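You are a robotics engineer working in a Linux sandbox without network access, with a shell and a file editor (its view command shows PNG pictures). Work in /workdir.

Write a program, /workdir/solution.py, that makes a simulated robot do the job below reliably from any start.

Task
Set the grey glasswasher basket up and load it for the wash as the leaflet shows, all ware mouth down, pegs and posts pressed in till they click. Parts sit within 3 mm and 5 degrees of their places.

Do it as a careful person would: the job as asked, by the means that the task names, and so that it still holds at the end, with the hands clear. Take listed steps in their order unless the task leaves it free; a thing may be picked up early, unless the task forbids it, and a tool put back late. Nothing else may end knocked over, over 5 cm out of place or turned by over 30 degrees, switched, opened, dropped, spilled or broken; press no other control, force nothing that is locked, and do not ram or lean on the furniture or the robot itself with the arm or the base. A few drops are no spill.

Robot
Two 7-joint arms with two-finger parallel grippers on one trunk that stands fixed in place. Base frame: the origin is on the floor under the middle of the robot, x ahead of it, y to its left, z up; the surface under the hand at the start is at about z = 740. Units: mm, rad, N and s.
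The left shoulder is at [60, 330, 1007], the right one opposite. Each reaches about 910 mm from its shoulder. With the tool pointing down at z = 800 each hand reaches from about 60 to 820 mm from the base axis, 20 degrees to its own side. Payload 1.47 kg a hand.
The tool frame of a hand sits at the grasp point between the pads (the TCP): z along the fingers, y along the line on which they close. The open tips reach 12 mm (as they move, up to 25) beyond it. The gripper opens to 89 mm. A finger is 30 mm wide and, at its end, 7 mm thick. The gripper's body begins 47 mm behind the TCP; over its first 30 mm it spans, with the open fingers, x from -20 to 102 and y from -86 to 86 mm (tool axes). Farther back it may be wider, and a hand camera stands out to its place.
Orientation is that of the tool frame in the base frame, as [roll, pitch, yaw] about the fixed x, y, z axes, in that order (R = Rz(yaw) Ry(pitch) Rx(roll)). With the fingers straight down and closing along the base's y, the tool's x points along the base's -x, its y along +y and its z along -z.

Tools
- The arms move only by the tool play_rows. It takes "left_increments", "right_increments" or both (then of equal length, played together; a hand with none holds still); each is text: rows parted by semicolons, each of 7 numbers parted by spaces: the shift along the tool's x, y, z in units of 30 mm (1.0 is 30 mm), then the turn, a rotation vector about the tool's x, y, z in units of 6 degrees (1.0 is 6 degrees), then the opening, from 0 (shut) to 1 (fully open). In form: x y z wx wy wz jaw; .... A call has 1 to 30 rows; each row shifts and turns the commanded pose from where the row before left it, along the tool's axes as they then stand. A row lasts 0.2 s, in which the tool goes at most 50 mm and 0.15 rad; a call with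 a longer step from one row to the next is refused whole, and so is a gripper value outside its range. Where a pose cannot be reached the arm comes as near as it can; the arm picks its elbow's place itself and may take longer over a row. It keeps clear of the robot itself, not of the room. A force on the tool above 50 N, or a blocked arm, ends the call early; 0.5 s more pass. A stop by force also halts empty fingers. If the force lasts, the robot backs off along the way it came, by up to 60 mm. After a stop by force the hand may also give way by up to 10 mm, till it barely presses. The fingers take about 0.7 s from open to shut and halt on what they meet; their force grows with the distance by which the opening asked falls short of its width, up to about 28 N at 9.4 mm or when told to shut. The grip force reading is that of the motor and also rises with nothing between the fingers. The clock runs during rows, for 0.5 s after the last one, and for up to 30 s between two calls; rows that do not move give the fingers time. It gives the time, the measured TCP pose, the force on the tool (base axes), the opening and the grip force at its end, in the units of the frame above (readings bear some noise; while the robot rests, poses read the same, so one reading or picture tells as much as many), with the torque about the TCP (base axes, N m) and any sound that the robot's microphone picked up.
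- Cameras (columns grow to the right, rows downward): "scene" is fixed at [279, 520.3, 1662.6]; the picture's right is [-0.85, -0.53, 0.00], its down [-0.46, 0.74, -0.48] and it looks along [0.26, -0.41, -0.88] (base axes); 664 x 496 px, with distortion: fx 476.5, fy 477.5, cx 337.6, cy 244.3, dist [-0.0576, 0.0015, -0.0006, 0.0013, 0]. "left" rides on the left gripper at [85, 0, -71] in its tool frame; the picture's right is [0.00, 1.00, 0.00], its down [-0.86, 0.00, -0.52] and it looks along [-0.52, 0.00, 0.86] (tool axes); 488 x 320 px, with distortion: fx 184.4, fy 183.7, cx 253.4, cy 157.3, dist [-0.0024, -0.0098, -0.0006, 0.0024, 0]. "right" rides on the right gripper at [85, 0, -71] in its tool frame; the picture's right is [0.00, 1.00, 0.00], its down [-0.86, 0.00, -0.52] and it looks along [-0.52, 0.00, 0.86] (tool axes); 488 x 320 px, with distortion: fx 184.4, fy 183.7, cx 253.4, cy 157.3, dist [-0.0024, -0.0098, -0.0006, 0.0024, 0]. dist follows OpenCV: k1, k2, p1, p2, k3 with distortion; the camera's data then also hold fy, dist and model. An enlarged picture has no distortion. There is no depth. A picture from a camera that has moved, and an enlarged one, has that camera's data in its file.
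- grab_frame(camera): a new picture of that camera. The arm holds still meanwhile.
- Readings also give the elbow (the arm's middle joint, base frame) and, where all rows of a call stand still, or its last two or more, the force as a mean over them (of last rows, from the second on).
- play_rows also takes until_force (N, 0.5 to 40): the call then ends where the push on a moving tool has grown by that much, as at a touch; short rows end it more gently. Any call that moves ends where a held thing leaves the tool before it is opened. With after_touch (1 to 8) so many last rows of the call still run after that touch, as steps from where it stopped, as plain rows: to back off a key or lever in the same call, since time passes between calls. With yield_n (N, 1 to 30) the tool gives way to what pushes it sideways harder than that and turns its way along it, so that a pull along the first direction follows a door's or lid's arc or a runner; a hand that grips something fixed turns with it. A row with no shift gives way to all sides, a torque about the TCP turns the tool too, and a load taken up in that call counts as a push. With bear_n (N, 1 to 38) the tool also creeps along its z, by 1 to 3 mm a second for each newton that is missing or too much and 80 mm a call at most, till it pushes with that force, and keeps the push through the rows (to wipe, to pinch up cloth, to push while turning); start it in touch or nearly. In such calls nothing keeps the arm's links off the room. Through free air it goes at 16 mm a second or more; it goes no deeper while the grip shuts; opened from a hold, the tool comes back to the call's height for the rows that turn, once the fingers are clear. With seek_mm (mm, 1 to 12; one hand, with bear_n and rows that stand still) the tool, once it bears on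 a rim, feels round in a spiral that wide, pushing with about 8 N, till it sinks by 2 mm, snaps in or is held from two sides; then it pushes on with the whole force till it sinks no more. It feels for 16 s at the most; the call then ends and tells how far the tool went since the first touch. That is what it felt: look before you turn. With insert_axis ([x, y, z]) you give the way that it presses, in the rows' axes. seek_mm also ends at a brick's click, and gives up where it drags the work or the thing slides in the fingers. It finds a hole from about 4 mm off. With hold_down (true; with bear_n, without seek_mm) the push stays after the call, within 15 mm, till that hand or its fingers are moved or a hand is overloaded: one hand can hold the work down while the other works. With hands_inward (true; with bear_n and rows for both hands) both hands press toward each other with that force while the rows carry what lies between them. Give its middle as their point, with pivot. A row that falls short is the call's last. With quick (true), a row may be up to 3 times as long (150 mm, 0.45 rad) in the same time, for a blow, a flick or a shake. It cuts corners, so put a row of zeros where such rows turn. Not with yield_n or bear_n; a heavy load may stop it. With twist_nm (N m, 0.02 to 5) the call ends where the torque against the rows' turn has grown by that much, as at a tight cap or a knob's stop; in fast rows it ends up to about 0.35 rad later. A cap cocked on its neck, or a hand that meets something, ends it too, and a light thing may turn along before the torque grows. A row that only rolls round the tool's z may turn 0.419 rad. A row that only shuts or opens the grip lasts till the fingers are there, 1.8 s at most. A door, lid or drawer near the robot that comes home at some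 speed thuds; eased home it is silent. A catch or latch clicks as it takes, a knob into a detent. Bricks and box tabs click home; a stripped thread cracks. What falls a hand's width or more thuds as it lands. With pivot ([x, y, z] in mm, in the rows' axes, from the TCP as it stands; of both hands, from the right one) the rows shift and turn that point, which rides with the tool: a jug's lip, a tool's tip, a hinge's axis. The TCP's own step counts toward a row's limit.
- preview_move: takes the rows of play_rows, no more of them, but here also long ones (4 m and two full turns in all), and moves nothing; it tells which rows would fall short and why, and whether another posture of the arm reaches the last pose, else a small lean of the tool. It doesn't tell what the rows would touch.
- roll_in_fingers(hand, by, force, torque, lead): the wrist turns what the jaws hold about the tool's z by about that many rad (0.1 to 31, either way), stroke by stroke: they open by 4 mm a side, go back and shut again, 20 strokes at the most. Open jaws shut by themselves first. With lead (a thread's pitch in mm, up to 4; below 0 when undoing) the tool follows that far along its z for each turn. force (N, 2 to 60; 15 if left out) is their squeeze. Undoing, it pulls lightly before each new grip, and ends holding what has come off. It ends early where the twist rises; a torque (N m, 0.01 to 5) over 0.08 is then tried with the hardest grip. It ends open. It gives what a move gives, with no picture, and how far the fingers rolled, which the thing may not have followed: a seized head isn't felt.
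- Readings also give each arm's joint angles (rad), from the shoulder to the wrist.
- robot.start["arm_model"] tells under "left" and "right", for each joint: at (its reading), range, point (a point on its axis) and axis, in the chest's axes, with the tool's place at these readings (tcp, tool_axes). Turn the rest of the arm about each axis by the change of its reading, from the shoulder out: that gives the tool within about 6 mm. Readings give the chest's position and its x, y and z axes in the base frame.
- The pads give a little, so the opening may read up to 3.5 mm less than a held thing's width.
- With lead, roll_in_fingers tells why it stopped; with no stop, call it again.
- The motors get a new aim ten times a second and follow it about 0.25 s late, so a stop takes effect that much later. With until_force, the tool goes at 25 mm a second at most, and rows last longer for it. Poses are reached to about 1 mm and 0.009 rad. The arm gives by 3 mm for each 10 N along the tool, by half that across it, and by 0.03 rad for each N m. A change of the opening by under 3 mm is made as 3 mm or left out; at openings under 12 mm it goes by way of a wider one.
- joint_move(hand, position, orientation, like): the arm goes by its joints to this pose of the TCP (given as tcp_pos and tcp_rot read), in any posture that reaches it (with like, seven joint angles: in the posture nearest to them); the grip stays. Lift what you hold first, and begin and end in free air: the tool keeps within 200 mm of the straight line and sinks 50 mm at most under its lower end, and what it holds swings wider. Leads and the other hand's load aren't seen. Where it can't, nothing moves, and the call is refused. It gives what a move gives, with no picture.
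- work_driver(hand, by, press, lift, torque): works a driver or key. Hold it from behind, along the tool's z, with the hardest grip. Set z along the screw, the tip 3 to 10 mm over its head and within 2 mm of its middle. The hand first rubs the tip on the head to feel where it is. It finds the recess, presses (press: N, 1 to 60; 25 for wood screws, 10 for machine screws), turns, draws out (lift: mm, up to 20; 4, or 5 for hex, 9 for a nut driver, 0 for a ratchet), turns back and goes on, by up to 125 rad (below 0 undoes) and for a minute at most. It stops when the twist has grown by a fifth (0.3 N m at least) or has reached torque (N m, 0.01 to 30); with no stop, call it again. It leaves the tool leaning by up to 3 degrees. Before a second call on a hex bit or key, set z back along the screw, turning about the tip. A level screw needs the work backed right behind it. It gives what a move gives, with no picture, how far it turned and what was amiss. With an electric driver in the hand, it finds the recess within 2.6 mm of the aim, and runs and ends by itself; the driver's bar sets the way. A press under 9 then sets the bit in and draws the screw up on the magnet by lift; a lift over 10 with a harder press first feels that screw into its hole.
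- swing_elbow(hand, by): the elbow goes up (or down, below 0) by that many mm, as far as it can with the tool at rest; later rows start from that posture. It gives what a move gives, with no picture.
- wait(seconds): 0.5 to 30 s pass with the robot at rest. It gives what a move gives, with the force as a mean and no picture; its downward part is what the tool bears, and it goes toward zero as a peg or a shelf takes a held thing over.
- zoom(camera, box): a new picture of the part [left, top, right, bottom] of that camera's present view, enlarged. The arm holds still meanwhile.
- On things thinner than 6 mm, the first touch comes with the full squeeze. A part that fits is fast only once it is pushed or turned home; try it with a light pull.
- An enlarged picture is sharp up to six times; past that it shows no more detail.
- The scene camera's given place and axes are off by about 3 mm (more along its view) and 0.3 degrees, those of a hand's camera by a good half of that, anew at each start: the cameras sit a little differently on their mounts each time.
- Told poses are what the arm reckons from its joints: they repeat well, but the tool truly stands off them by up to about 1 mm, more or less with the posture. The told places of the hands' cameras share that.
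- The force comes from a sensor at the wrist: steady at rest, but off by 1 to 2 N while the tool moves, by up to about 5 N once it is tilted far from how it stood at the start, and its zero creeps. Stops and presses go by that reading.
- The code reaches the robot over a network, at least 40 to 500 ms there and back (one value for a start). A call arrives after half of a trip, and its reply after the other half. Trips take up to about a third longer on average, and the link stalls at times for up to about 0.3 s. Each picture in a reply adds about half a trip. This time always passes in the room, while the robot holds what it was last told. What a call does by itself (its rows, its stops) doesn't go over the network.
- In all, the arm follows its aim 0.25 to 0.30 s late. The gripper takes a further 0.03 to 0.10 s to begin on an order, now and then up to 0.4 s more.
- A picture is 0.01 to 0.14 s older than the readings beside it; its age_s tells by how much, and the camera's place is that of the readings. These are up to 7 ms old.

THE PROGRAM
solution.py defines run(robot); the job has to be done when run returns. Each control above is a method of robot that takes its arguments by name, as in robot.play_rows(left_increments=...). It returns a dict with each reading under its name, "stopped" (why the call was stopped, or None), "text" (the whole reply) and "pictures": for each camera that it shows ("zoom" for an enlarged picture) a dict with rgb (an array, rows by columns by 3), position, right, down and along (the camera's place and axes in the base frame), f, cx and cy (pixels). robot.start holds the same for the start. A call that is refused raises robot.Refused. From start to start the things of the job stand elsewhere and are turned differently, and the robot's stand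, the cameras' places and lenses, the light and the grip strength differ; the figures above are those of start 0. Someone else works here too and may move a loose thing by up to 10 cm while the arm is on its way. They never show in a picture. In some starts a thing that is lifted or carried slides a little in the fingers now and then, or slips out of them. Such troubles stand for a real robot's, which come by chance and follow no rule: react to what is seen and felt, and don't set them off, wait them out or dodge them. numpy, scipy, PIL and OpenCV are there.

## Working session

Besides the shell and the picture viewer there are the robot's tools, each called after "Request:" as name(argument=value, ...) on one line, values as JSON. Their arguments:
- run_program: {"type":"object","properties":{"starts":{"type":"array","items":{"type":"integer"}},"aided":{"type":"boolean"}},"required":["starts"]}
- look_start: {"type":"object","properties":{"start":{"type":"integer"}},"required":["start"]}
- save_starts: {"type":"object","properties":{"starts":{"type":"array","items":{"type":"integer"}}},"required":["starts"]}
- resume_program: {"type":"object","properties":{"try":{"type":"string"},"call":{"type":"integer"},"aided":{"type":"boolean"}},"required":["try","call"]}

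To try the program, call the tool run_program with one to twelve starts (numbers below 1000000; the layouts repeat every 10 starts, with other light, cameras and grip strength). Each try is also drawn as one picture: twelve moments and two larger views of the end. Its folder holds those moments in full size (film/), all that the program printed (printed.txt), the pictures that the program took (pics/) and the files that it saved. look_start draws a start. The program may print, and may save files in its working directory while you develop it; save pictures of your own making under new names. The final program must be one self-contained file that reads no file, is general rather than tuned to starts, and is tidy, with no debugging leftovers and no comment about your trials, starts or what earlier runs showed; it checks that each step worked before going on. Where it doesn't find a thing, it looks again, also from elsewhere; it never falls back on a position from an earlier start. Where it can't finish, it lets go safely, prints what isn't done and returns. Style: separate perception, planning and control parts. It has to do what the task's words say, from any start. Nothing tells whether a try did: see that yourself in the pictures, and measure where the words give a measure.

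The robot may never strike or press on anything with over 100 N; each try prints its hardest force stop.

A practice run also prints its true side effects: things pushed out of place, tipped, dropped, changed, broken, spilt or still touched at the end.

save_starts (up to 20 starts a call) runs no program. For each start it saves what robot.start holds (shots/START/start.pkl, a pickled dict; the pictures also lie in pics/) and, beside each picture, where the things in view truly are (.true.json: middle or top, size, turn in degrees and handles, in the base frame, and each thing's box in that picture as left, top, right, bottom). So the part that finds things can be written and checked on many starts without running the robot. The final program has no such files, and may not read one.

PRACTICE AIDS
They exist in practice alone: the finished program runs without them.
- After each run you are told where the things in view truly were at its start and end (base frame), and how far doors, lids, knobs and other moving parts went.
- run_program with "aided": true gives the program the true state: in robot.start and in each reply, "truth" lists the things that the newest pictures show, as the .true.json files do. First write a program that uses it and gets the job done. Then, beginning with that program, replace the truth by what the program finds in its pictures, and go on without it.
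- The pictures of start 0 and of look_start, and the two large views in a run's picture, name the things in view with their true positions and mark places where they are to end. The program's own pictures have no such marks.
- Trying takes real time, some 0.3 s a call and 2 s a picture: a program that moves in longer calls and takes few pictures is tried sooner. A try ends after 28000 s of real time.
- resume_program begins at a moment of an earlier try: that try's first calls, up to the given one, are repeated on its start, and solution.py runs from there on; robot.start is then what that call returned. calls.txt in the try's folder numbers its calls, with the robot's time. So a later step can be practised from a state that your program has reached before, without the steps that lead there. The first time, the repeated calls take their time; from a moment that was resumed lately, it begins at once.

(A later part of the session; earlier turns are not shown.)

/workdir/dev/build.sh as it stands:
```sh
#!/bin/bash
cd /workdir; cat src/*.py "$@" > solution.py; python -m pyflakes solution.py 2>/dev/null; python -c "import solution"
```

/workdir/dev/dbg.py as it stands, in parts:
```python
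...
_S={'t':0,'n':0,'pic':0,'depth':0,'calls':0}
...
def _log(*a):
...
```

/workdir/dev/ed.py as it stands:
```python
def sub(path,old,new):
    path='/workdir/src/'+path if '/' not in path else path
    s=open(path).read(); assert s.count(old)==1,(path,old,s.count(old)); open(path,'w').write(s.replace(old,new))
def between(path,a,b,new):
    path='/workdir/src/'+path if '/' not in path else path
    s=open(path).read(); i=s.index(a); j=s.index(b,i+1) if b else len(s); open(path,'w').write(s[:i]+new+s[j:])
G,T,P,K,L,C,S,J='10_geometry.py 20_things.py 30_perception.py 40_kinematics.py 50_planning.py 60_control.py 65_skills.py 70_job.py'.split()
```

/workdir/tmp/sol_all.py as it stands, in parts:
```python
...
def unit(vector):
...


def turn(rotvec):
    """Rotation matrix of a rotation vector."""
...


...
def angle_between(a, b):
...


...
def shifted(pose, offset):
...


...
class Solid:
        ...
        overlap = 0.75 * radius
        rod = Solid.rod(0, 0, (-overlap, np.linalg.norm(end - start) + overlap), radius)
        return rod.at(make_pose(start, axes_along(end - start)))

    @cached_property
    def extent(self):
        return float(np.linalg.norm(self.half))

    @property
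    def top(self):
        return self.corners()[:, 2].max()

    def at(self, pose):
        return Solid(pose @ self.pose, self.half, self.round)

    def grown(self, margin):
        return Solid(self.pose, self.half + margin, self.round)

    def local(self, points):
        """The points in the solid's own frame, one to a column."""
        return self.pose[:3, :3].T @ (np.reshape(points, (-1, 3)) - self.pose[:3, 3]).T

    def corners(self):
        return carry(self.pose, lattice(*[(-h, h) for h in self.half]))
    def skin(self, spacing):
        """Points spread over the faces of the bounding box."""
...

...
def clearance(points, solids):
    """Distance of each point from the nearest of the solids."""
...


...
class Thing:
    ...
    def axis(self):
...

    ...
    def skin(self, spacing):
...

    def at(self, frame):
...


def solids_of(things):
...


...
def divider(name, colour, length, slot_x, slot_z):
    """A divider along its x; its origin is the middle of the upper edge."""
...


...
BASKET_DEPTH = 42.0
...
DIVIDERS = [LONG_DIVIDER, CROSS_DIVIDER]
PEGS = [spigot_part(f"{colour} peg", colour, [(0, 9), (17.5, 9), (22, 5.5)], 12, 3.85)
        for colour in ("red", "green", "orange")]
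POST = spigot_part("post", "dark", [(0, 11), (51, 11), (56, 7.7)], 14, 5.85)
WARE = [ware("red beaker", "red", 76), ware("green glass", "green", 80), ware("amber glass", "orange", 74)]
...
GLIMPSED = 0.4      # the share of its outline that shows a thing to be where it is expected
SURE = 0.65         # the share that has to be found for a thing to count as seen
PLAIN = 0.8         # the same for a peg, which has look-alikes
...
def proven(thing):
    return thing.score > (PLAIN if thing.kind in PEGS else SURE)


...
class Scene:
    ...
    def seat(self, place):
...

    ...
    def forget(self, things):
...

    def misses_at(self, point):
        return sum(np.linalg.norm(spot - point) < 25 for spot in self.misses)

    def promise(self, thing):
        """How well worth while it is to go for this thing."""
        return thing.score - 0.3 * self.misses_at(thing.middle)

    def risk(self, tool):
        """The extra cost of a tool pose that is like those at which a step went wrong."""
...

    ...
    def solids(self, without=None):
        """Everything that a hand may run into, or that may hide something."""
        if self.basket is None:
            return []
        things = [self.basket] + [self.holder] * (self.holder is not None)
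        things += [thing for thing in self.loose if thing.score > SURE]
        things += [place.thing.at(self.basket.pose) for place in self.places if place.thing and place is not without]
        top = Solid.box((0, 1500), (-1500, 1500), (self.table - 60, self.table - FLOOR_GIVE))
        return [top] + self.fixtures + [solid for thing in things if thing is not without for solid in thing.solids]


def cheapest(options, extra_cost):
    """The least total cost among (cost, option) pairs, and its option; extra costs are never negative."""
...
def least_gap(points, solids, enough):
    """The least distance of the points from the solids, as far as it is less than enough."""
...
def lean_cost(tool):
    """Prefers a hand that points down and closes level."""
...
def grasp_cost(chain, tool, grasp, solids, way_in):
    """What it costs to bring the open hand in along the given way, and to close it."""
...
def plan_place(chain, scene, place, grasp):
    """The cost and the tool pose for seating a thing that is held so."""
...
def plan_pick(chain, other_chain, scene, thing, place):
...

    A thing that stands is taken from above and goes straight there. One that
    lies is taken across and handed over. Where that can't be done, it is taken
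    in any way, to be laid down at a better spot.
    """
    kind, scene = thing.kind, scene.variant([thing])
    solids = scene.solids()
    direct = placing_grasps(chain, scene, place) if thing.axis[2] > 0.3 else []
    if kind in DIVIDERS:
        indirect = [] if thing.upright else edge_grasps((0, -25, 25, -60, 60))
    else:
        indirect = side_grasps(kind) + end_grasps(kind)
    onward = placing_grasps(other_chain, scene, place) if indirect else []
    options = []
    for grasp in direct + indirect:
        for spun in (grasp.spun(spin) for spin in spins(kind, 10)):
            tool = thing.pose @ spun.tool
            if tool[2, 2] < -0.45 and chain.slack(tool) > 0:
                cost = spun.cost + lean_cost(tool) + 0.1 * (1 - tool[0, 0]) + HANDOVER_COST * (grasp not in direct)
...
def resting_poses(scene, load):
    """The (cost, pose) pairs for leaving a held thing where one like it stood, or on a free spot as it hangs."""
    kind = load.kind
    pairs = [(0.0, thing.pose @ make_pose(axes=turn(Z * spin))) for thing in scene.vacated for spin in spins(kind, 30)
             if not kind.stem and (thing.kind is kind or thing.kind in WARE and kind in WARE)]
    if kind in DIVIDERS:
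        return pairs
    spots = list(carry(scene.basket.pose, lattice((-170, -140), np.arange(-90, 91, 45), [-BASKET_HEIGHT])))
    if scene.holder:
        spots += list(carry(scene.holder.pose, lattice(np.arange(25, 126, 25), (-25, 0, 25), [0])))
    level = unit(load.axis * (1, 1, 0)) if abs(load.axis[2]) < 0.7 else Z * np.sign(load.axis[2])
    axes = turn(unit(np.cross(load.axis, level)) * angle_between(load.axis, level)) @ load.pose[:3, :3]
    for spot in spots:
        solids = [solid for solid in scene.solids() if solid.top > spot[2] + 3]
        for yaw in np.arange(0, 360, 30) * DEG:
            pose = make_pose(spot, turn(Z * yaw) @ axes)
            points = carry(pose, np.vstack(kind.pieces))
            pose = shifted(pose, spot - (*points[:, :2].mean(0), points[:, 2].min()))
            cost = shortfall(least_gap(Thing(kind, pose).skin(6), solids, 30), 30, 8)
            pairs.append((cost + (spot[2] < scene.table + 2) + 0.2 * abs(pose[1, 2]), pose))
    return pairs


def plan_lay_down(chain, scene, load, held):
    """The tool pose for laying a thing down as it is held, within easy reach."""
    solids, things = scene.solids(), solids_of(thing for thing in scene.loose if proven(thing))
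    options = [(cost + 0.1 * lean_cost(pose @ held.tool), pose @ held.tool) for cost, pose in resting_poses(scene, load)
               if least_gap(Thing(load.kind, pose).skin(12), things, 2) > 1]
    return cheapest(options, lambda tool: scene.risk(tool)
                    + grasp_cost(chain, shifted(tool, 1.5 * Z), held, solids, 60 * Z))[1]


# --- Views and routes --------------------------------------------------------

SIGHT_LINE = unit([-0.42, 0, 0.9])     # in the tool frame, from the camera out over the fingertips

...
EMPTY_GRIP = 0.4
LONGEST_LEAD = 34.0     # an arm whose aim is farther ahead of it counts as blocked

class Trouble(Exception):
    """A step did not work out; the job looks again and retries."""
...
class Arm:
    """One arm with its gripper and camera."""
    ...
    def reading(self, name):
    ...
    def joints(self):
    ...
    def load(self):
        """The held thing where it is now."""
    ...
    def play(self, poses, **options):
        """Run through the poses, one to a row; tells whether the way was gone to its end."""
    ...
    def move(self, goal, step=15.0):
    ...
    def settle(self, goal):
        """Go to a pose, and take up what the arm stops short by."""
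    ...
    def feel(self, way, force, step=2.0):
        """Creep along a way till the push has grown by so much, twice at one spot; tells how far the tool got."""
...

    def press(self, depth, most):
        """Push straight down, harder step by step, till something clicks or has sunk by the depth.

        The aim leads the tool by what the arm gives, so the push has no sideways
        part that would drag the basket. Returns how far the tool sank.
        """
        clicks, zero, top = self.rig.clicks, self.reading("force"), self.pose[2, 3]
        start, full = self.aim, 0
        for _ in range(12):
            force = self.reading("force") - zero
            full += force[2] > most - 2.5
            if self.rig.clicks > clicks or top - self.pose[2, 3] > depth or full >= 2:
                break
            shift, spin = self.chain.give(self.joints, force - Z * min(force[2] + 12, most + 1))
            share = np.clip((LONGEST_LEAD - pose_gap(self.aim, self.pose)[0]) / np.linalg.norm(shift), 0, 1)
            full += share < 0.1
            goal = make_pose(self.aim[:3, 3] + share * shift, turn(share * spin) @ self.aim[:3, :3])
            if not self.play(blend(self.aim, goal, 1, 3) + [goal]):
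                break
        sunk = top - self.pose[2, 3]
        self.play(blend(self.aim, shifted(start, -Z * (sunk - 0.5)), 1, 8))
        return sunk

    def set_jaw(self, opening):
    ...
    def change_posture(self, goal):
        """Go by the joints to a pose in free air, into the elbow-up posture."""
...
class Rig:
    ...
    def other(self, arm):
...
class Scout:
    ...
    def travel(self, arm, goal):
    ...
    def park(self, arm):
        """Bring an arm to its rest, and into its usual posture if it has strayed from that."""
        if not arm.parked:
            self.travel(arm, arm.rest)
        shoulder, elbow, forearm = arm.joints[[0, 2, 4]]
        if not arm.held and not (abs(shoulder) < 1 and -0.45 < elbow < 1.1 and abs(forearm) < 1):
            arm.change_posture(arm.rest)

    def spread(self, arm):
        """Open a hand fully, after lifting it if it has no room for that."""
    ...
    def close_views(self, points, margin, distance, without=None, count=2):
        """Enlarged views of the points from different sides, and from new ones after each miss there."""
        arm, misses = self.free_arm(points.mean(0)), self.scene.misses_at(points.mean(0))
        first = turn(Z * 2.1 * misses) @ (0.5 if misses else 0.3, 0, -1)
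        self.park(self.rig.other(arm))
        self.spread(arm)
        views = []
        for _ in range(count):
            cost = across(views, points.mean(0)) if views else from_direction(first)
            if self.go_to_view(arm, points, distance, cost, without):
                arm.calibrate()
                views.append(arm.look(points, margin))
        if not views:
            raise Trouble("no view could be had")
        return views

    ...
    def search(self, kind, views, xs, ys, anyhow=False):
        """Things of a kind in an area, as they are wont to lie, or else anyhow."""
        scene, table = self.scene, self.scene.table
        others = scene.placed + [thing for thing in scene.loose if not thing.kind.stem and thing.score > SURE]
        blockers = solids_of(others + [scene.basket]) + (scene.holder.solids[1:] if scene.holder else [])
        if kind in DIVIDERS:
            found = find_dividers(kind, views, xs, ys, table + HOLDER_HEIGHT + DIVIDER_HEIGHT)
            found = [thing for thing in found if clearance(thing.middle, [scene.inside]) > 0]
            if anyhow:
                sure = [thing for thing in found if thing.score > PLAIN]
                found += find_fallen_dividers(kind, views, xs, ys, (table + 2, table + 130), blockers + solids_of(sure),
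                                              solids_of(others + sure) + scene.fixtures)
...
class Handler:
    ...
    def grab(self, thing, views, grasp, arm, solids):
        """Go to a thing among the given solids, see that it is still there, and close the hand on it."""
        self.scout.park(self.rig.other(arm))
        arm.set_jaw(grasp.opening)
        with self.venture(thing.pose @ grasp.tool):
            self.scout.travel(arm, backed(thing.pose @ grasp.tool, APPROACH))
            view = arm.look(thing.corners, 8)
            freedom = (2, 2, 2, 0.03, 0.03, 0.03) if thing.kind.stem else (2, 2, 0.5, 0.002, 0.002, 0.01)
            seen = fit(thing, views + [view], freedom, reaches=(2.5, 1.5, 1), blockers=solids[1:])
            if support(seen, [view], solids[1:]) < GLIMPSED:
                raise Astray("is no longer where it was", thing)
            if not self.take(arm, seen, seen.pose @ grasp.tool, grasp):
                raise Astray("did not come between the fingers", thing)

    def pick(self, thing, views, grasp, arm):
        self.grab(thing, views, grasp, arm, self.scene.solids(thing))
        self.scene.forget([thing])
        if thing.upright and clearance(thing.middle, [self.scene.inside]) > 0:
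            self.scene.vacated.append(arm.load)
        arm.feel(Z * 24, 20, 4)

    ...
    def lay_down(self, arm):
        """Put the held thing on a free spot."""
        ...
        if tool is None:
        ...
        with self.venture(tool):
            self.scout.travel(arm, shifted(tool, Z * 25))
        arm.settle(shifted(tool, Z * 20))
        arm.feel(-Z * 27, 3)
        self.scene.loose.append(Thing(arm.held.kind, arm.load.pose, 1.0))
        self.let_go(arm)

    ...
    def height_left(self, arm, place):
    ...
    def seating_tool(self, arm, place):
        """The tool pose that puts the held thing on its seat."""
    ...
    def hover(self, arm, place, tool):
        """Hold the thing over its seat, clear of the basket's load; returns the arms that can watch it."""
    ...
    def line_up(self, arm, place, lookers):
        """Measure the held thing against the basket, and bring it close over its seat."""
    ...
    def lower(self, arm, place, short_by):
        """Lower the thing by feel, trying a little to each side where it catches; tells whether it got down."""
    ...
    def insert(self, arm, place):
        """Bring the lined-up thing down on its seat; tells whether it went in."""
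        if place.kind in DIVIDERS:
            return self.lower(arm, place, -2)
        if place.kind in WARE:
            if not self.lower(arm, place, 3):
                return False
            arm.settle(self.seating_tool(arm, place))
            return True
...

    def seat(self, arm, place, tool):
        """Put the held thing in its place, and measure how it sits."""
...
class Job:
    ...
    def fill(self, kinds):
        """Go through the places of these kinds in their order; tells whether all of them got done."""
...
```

```bash
cd /workdir/dev; cat > /tmp/e.py <<'E'
from ed import *
# A
sub(C,'''LONGEST_LEAD = 34.0 ''','''LIGHT_TOUCH = 0.8       # the least force that stands out in the readings of an arm at rest
LONGEST_LEAD = 34.0 ''')
sub(C,'''    def press(self, depth, most):''','''    def ease_down(self, depth):
        """Go down in short steps, and give way to the side wherever a chamfer pushes, however lightly."""
        zero, bottom = self.reading("force"), self.pose[2, 3] - depth
        for _ in range(int(depth / 1.5) + 9):
            push = self.reading("force") - zero
            if push[2] < LIGHT_TOUCH and self.pose[2, 3] < bottom:
                break
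            self.play([shifted(self.aim, -1.5 * Z if push[2] < LIGHT_TOUCH else 0.7 * unit(push * (1, 1, 0)))])

    def press(self, depth, most):''')
sub(S,'''        if place.kind in DIVIDERS:
            return self.lower(arm, place, -2)
''','''        if place.kind in DIVIDERS:
            # An end that catches on its guide would turn the divider in the fingers with hardly any force.
            arm.feel(-Z * (self.height_left(arm, place) - place.entry - 2), 5)
            arm.ease_down(self.height_left(arm, place) - BASKET_DEPTH + 6)
            return self.lower(arm, place, -2)
''')
# B
sub(S,'''        self.scene.forget([thing])
        if thing.upright and''','''        self.scene.forget([thing] + self.scene.shadows_of(thing))
        if thing.upright and''')
sub(L,'''    def misses_at(self, point):''','''    def shadows_of(self, thing):
        """The doubtful posts that may be no more than the shade of a divider."""
        return [other for other in self.loose if thing.kind in DIVIDERS and other.kind is POST
                and other.score < PLAIN and clearance(other.middle, thing.solids) < 30]

    def misses_at(self, point):''')
sub(S,'''            self.scout.travel(arm, shifted(tool, Z * 25))
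        arm.settle(shifted(tool, Z * 20))
        arm.feel(-Z * 27, 3)
''','''            self.scout.travel(arm, shifted(tool, Z * 35))
            arm.settle(shifted(tool, Z * 30))
            if arm.feel(-Z * 37, 3) < 20:
                self.scene.misses.append(arm.held.at(tool).middle)
                arm.move(shifted(tool, Z * 35))
                raise Trouble("the spot is not free")
''')
sub(L,'''    if kind in DIVIDERS:
        return pairs
''','')
sub(L,'''    level = unit(load.axis * (1, 1, 0)) if abs(load.axis[2]) < 0.7 else Z * np.sign(load.axis[2])
    axes = turn(unit(np.cross(load.axis, level)) * angle_between(load.axis, level)) @ load.pose[:3, :3]
''','''    axis = load.pose[:3, 1] if kind in DIVIDERS else load.axis
    level = np.copysign(Z, axis[2]) if kind in DIVIDERS or abs(axis[2]) > 0.7 else unit(axis * (1, 1, 0))
    axes = turn(unit(np.cross(axis, level)) * angle_between(axis, level)) @ load.pose[:3, :3]
''')
between(L,'def plan_lay_down','\n\n# --- Views','''def plan_lay_down(chain, scene, load, held):
    """The tool pose for laying a thing down as it is held, within easy reach."""
    solids, things = scene.solids(), solids_of(thing for thing in scene.loose if proven(thing))
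    options = []
    for cost, pose in resting_poses(scene, load):
        laid, tool = Thing(load.kind, pose), pose @ held.tool
        if least_gap(laid.skin(12), things, 2) > 1:
            options.append((cost + 0.1 * lean_cost(tool) + 2 * scene.misses_at(laid.middle), tool))
    return cheapest(options, lambda tool: scene.risk(tool)
                    + grasp_cost(chain, shifted(tool, 1.5 * Z), held, solids, 60 * Z))[1]
''')
# C
sub(C,'''    @property
    def opening(self):
        return float(self.reading''','''    @property
    def twisted(self):
        """Whether the upper arm has rolled so far that the shoulder may run out of range."""
        return abs(self.joints[2]) > 1.25

    @property
    def opening(self):
        return float(self.reading''')
sub(S,'''        if not arm.held and not (abs(shoulder) < 1 and -0.45 < elbow < 1.1 and abs(forearm) < 1):
            arm.change_posture(arm.rest)
''','''        usual = abs(shoulder) < 1 and -0.45 < upper_arm < 1.1 and abs(forearm) < 1
        if arm.twisted or not (usual or arm.held):
            arm.change_posture(arm.rest)

    def make_way(self, arm):
        """Park the other arm, and an empty one too if it has to untwist."""
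        self.park(self.rig.other(arm))
        if arm.twisted and not arm.held:
            self.park(arm)
''')
sub(S,'shoulder, elbow, forearm = arm','shoulder, upper_arm, forearm = arm')
p='/workdir/src/'+S; s=open(p).read()
s=s.replace('''        self.park(self.rig.other(arm))
        self.spread(arm)''','''        self.make_way(arm)
        self.spread(arm)''').replace('''            self.park(self.rig.other(arm))
            self.spread(arm)''','''            self.make_way(arm)
            self.spread(arm)''').replace('''        self.scout.park(self.rig.other(arm))
        arm.set_jaw(''','''        self.scout.make_way(arm)
        arm.set_jaw(''')
open(p,'w').write(s)
# D
sub(P,'''SURE = 0.65 ''','''LIKELY = 0.55       # the share that will do for toppled ware, which lies among other things
SURE = 0.65 ''')
sub(P,'''    return thing.score > (PLAIN if thing.kind in PEGS else SURE)''','''    toppled = thing.kind in WARE and not thing.upright
    return thing.score > (PLAIN if thing.kind in PEGS else LIKELY if toppled else SURE)''')
sub(L,'''for thing in self.loose if thing.score > SURE]''','''for thing in self.loose if thing.score > SURE or proven(thing)]''')
sub(L,'''        """How well worth while it is to go for this thing."""
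        return thing.score - 0.3 * self.misses_at(thing.middle)''','''        """How well worth while it is to go for this thing; ware that has fallen on the basket comes first."""
        urgent = thing.kind in WARE and proven(thing) and clearance(thing.middle, [self.inside]) < 20
        return thing.score + 0.45 * urgent - 0.3 * self.misses_at(thing.middle)''')
sub(S,'if not thing.kind.stem and thing.score > SURE]','if not thing.kind.stem and proven(thing)]')
E
PYTHONPATH=.:$PYTHONPATH python /tmp/e.py; grep -n make_way ../src/*.py; cd ..; cat > dev/x1.py <<'E'
RESUME=('025_start45',81)
_ed=Arm.ease_down
def _e(self,*a):
    _S['trace']=self; _log('ease zero',self.reading('force')); r=_ed(self,*a); _S['trace']=None; return r
Arm.ease_down=_e
def AFTER(job):
    sc=job.scene; h=job.handler; arm=job.rig.right; place=sc.places[1]
    _,tool=plan_place(arm.chain,sc,place,arm.grasp)
    lookers=h.hover(arm,place,tool)
    for off in [0*X,1.5*X,-1.2*Y,1.5*Y+X]:
        h.line_up(arm,place,lookers)
        arm.settle(shifted(h.seating_tool(arm,place),Z*(place.entry+8)+sc.seat(place)[:3,:3]@off))
        ok=h.insert(arm,place); _log('EXP',off,ok,h.height_left(arm,place))
        arm.feel(Z*(place.entry+10-h.height_left(arm,place)),25,4)
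    h.line_up(arm,place,lookers)
    arm.move(shifted(arm.aim,Z*20))
    h.lay_down(arm)
    job.fill(DIVIDERS)
E
dev/build.sh dev/dbg.py dev/x1.py
```

```text
../src/65_skills.py:57:    def make_way(self, arm):
../src/65_skills.py:94:        self.make_way(arm)
../src/65_skills.py:111:            self.make_way(arm)
../src/65_skills.py:321:        self.scout.make_way(arm)
../src/65_skills.py:498:        self.scout.make_way(arm)
```

Request:
resume_program(try="025_start45", call=81)

```text
start 45: the program ran to its end; ended at 332 s after 104 calls; force stops 0; side effects: gr long1 is still touched; picture: runs/027_start45/film.png
truly, at the start (base frame, mm): 
truly, at the end (base frame, mm): 
Traceback (most recent call last):
  File "solution.py", line 2925, in run
    try: _resume(robot,*RESUME) if 'RESUME' in globals() else _run(robot)
         ~~~~~~~^^^^^^^^^^^^^^^
  File "solution.py", line 2920, in _resume
    job.rig.call('wait',seconds=0.5); globals().get('AFTER',lambda j:(j.work(),j.finish()))(job)
                                      ~~~~~~~~~~~~~~~~~~~~~~~~~~~~~~~~~~~~~~~~~~~~~~~~~~~~~^^^^^
  File "solution.py", line 2944, in AFTER
    h.lay_down(arm)
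    ~~~~~~~~~~^^^^^
  File "solution.py", line 2863, in g
    try: r=f(*a,**k)
           ~^^^^^^^^
  File "solution.py", line 2491, in lay_down
    raise Trouble("there is no free spot")
<run_path>.Trouble: there is no free spot

real 203 s, sim 332 s, 1 lines
```

```bash
cd /workdir; ls; ls runs | tail -20; cat dev/x1.py; grep -n "EXP" runs/027_start45/log.txt | cut -c1-400
```

```text
dev
pics
runs
shots
solution.py
src
src_016
src_019
src_021
src_023
src_025
start0
tmp
024_start42
024_start43
024_start44
024_start45
024_start46
024_start47
024_start48
024_start49
025_start40
025_start41
025_start42
025_start43
025_start44
025_start45
025_start46
025_start47
025_start48
025_start49
026_start45
027_start45
RESUME=('025_start45',81)
_ed=Arm.ease_down
def _e(self,*a):
    _S['trace']=self; _log('ease zero',self.reading('force')); r=_ed(self,*a); _S['trace']=None; return r
Arm.ease_down=_e
def AFTER(job):
    sc=job.scene; h=job.handler; arm=job.rig.right; place=sc.places[1]
    _,tool=plan_place(arm.chain,sc,place,arm.grasp)
    lookers=h.hover(arm,place,tool)
    for off in [0*X,1.5*X,-1.2*Y,1.5*Y+X]:
        h.line_up(arm,place,lookers)
        arm.settle(shifted(h.seating_tool(arm,place),Z*(place.entry+8)+sc.seat(place)[:3,:3]@off))
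        ok=h.insert(arm,place); _log('EXP',off,ok,h.height_left(arm,place))
        arm.feel(Z*(place.entry+10-h.height_left(arm,place)),25,4)
    h.line_up(arm,place,lookers)
    arm.move(shifted(arm.aim,Z*20))
    h.lay_down(arm)
    job.fill(DIVIDERS)
24:[  245 #115]  EXP [0. 0. 0.] True 0.7108778656682944
46:[  273 #138]  EXP [1.5 0.  0. ] True 0.5834503126714026
65:[  299 #159]  EXP [-0.  -1.2 -0. ] True 0.08086316382627956
82:[  321 #176]  EXP [1.  1.5 0. ] True -0.3165000021612059
```

```bash
cd /workdir; cat runs/027_start45/log.txt | cut -c1-220 | head -120; wc -l src/*
```

```text
[  202 #82]  plan_place r0 near long divider -> [0.15 <T [619.6 114.  797.8] z[-0.    0.21 -0.98] x[0.   0.98 0.21]>]  
[  215 #88]  register r1 -> True  
[  215 #88]  register r2 -> True  
[  215 #88]  find_in_hand r3 [v1 v2] -> <long divider [620.2 148.2 853.9] ax[0.03 0.01 1.  ] yaw89.9 s0.93>  
[  219 #93]  register r4 -> True  
[  219 #93]  register r5 -> True  
[  219 #93]  find_in_hand r6 [v3 v4] -> <long divider [619.3 149.7 846. ] ax[-0.02 -0.02  1.  ] yaw90.2 s0.98>  
[  223 #98]  register r7 -> True  
[  223 #98]  register r8 -> True  
[  223 #98]  find_in_hand r9 [v5 v6] -> <long divider [620.9 149.7 844.1] ax[0. 0. 1.] yaw90.2 s0.94>  
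[  228 #103]  register r10 -> True  
[  228 #103]  register r11 -> True  
[  228 #103]  find_in_hand r12 [v7 v8] -> <long divider [620.3 150.  844. ] ax[ 0.01 -0.    1.  ] yaw89.9 s0.99>  
[  233 #107]  feel  right [-0.  -0.  -5.2] 5 -> 4.60 of 5.2 f5 F=[0.1 0.  0. ] q=[ 0.25  1.02  0.69  1.09 -0.49  1.06 -0.74] (2s)
[  233 #107]  ease zero [0.1 0.  0. ]
[  234 #108]     . F [ 0.2 -0.1  0. ] z 841.2 xy [619.3 115.6] lead [-0.1  0.4  1.4]
[  235 #109]     . F [ 0.  -0.1  0.1] z 839.2 xy [619.1 115.3] lead [0.1 0.7 1.9]
[  236 #110]     . F [0.  0.  0.1] z 838.1 xy [619.2 115.5] lead [-0.   0.5  1.5]
[  237 #111]     . F [-0.5  0.   0.7] z 836.9 xy [619.  115.5] lead [0.2 0.5 1.2]
[  238 #112]     . F [-1.6  0.4  0.3] z 835.3 xy [619.2 115.6] lead [-0.   0.4  1.3]
[  239 #113]     . F [-0.8  0.1  0.2] z 833.8 xy [619.6 115.2] lead [-0.4  0.8  1.3]
[  244 #114]    ~ play_rows stopped in row 19 (right hand): the force on the tool changed by as much as was asked; the commanded pose now lies on the row's line, as far along as the tool got
[  245 #115]  feel  right [ -0.    -0.   -37.98] 5 -> 35.30 of 38.0 f5 F=[-1.1 -1.9  4.8] q=[ 0.25  1.07  0.67  1.13 -0.5   0.96 -0.73] (10s)
[  245 #115]  EXP [0. 0. 0.] True 0.7108778656682944
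[  248 #116]  feel  right [ 0.    0.   51.29] 4 -> 48.60 of 51.3 f25 F=[ 0.1 -0.1  0. ] q=[ 0.25  1.    0.68  1.1  -0.47  1.05 -0.74] (5s)
[  248 #118]  register r13 -> True  
[  248 #118]  register r14 -> True  
[  248 #118]  find_in_hand r15 [v9 v10] -> <long divider [619.1 149.6 842.9] ax[-0. -0.  1.] yaw90.3 s0.97>  
[  252 #123]  register r16 -> True  
[  252 #123]  register r17 -> True  
[  252 #123]  find_in_hand r18 [v11 v12] -> <long divider [620.2 149.2 844.3] ax[-0. -0.  1.] yaw89.8 s0.94>  
[  258 #127]  feel  right [-0.   -0.   -5.95] 5 -> 6.20 of 6.0 f5 F=[ 0.  -0.1 -0.1] q=[ 0.26  1.01  0.68  1.09 -0.47  1.04 -0.74] (2s)
[  258 #127]  ease zero [ 0.  -0.1 -0.1]
[  259 #128]     . F [0.1 0.1 0.1] z 840.9 xy [619.7 116.6] lead [0.2 0.9 0.6]
[  260 #129]     . F [-0.2 -0.2  0.5] z 839.3 xy [619.8 116.6] lead [0.1 0.9 0.7]
[  261 #130]     . F [-0.4 -2.5  2.4] z 839.0 xy [620.1 116.8] lead [-0.2  0.7 -0.5]
[  262 #131]     . F [ 0.  -0.8  1.1] z 838.0 xy [619.6 116.2] lead [ 0.3  1.3 -1. ]
[  263 #132]     . F [-0.4 -1.2  2.5] z 837.9 xy [619.6 116.1] lead [ 0.2  0.7 -0.9]
[  264 #133]     . F [ 0.  -0.2 -0.3] z 836.5 xy [618.9 115.2] lead [0.9 0.9 0.5]
[  265 #134]     . F [-0.1 -0.3 -0.4] z 835.5 xy [618.9 115.4] lead [0.6 0.  1.5]
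[  266 #135]     . F [-0.2 -0.2 -0.1] z 834.2 xy [618.9 115. ] lead [0.6 0.4 1.3]
[  267 #136]     . F [ 0.1 -0.1  0. ] z 833.0 xy [618.7 115. ] lead [0.8 0.4 1. ]
[  272 #137]    ~ play_rows stopped in row 19 (right hand): the force on the tool changed by as much as was asked; the commanded pose now lies on the row's line, as far along as the tool got
[  273 #138]    ~ play_rows stopped in row 2 (right hand): the force on the tool changed by as much as was asked; the commanded pose now lies on the row's line, as far along as the tool got
[  273 #138]  feel  right [ -0.    -0.   -37.15] 5 -> 34.60 of 37.1 f5 F=[ 0.6 -0.1  0.8] q=[ 0.26  1.06  0.65  1.13 -0.49  0.96 -0.74] (12s)
[  273 #138]  EXP [1.5 0.  0. ] True 0.5834503126714026
[  277 #139]  feel  right [ 0.    0.   51.42] 4 -> 52.00 of 51.4 f25 F=[ 0.2 -0.1 -0.2] q=[ 0.26  0.99  0.67  1.11 -0.46  1.05 -0.75] (5s)
[  277 #141]  register r19 -> True  
[  277 #141]  register r20 -> True  
[  277 #141]  find_in_hand r21 [v13 v14] -> <long divider [619.  149.2 846.5] ax[-0. -0.  1.] yaw90.2 s0.99>  
[  281 #146]  register r22 -> True  
[  281 #146]  register r23 -> True  
[  281 #146]  find_in_hand r24 [v15 v16] -> <long divider [620.  149.3 844. ] ax[-0.  0.  1.] yaw90.3 s0.90>  
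[  286 #150]  feel  right [-0.   -0.   -6.61] 5 -> 7.60 of 6.6 f5 F=[0.  0.1 0.2] q=[ 0.27  1.01  0.66  1.09 -0.46  1.04 -0.74] (2s)
[  286 #150]  ease zero [0.  0.1 0.2]
[  287 #151]     . F [-0.1  0.1  0. ] z 840.2 xy [620.1 115.9] lead [1.3 0.5 1.3]
[  288 #152]     . F [-0.3  0.2  0.1] z 839.1 xy [620.2 116. ] lead [1.2 0.4 0.9]
[  289 #153]     . F [-0.9 -0.6  2. ] z 838.0 xy [620.2 116. ] lead [1.2 0.4 0.5]
[  290 #154]     . F [-1.  -0.6  1.9] z 837.9 xy [620.1 115.9] lead [ 1.3  0.5 -0.9]
[  291 #155]     . F [-1.1 -0.3 -0.2] z 836.0 xy [618.9 115. ] lead [2.  0.9 1. ]
[  292 #156]     . F [-0.3 -0.1  0.2] z 835.7 xy [618.8 115. ] lead [1.5 0.5 1.3]
[  293 #157]     . F [-0.2  0.2  0.1] z 834.2 xy [619.1 115. ] lead [1.2 0.5 1.3]
[  294 #158]     . F [-0.1  0.   0.2] z 832.3 xy [619.  115.1] lead [1.3 0.4 1.7]
[  299 #159]  feel  right [ -0.    -0.   -36.21] 5 -> 34.20 of 36.2 f5 F=[ 0.  -0.9  4.7] q=[ 0.26  1.05  0.64  1.14 -0.48  0.95 -0.74] (8s)
[  299 #159]  EXP [-0.  -1.2 -0. ] True 0.08086316382627956
[  302 #160]  feel  right [ 0.    0.   51.92] 4 -> 49.30 of 51.9 f25 F=[0. 0. 0.] q=[ 0.26  0.99  0.66  1.11 -0.44  1.04 -0.74] (5s)
[  302 #162]  register r25 -> True  
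[  302 #162]  register r26 -> True  
[  302 #162]  find_in_hand r27 [v17 v18] -> <long divider [619.7 148.9 842.8] ax[-0. -0.  1.] yaw89.9 s0.98>  
[  308 #166]  feel  right [-0.   -0.   -6.42] 5 -> 6.90 of 6.4 f5 F=[-0.1  0.   0.1] q=[ 0.27  1.    0.65  1.1  -0.45  1.03 -0.74] (2s)
[  308 #166]  ease zero [-0.1  0.   0.1]
[  309 #167]     . F [ 0.1  0.1 -0.1] z 841.0 xy [618.1 117.4] lead [-0.7 -0.6  1.3]
[  310 #168]     . F [-0.1 -1.1  1.3] z 839.3 xy [618.4 117.2] lead [-1.  -0.4  1.5]
[  311 #169]     . F [ 0.2 -0.6  0.5] z 839.4 xy [617.6 117.1] lead [-0.2 -0.3 -0.1]
[  312 #170]     . F [-0.1 -1.6  2.3] z 838.5 xy [618.5 116.8] lead [-1.1 -0.7  0.8]
[  313 #171]     . F [-0.1 -0.9  1.6] z 837.6 xy [617.9 115.8] lead [-0.5  0.3  0.2]
[  314 #172]     . F [-0.4 -1.1  1.4] z 837.6 xy [618.1 115.9] lead [-0.7 -0.5  0.2]
[  315 #173]     . F [0.1 0.2 0.1] z 837.6 xy [617.6 115. ] lead [-0.2 -0.3  0.2]
[  316 #174]     . F [0.5 0.  0.1] z 836.1 xy [617.8 114.6] lead [-0.6 -0.6  1.7]
[  317 #175]     . F [0.5 0.1 0.3] z 834.5 xy [617.7 114.7] lead [-0.5 -0.7  1.8]
[  321 #176]  feel  right [ -0.    -0.   -37.85] 5 -> 36.20 of 37.8 f5 F=[0.4 0.4 1.9] q=[ 0.27  1.05  0.63  1.13 -0.46  0.95 -0.74] (7s)
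[  321 #176]  EXP [1.  1.5 0. ] True -0.3165000021612059
[  325 #177]  feel  right [ 0.    0.   52.32] 4 -> 52.80 of 52.3 f25 F=[-0.2 -0.2 -0.2] q=[ 0.27  0.98  0.65  1.1  -0.43  1.05 -0.75] (5s)
[  325 #179]  register r28 -> True  
[  325 #179]  register r29 -> True  
[  325 #179]  find_in_hand r30 [v19 v20] -> <long divider [619.9 148.7 846.6] ax[0. 0. 1.] yaw90.0 s0.98>  
[  329 #184]  register r31 -> True  
[  329 #184]  register r32 -> True  
[  329 #184]  find_in_hand r33 [v21 v22] -> <long divider [619.6 150.  844.3] ax[0. 0. 1.] yaw90.0 s0.83>  
[  332 #185]  > lay_down right
[  332 #185]   plan_lay_down r34 -> None  
Traceback (most recent call last):
  File "solution.py", line 2925, in run
    try: _resume(robot,*RESUME) if 'RESUME' in globals() else _run(robot)
         ~~~~~~~^^^^^^^^^^^^^^^
  File "solution.py", line 2920, in _resume
    job.rig.call('wait',seconds=0.5); globals().get('AFTER',lambda j:(j.work(),j.finish()))(job)
                                      ~~~~~~~~~~~~~~~~~~~~~~~~~~~~~~~~~~~~~~~~~~~~~~~~~~~~~^^^^^
  File "solution.py", line 2944, in AFTER
    h.lay_down(arm)
    ~~~~~~~~~~^^^^^
  File "solution.py", line 2863, in g
    try: r=f(*a,**k)
           ~^^^^^^^^
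  File "solution.py", line 2491, in lay_down
    raise Trouble("there is no free spot")
<run_path>.Trouble: there is no free spot

real 203 s, sim 332 s, 1 lines
   195 src/10_geometry.py
   218 src/20_things.py
   686 src/30_perception.py
   130 src/40_kinematics.py
   629 src/50_planning.py
   262 src/60_control.py
   523 src/65_skills.py
   158 src/70_job.py
  2801 total
```

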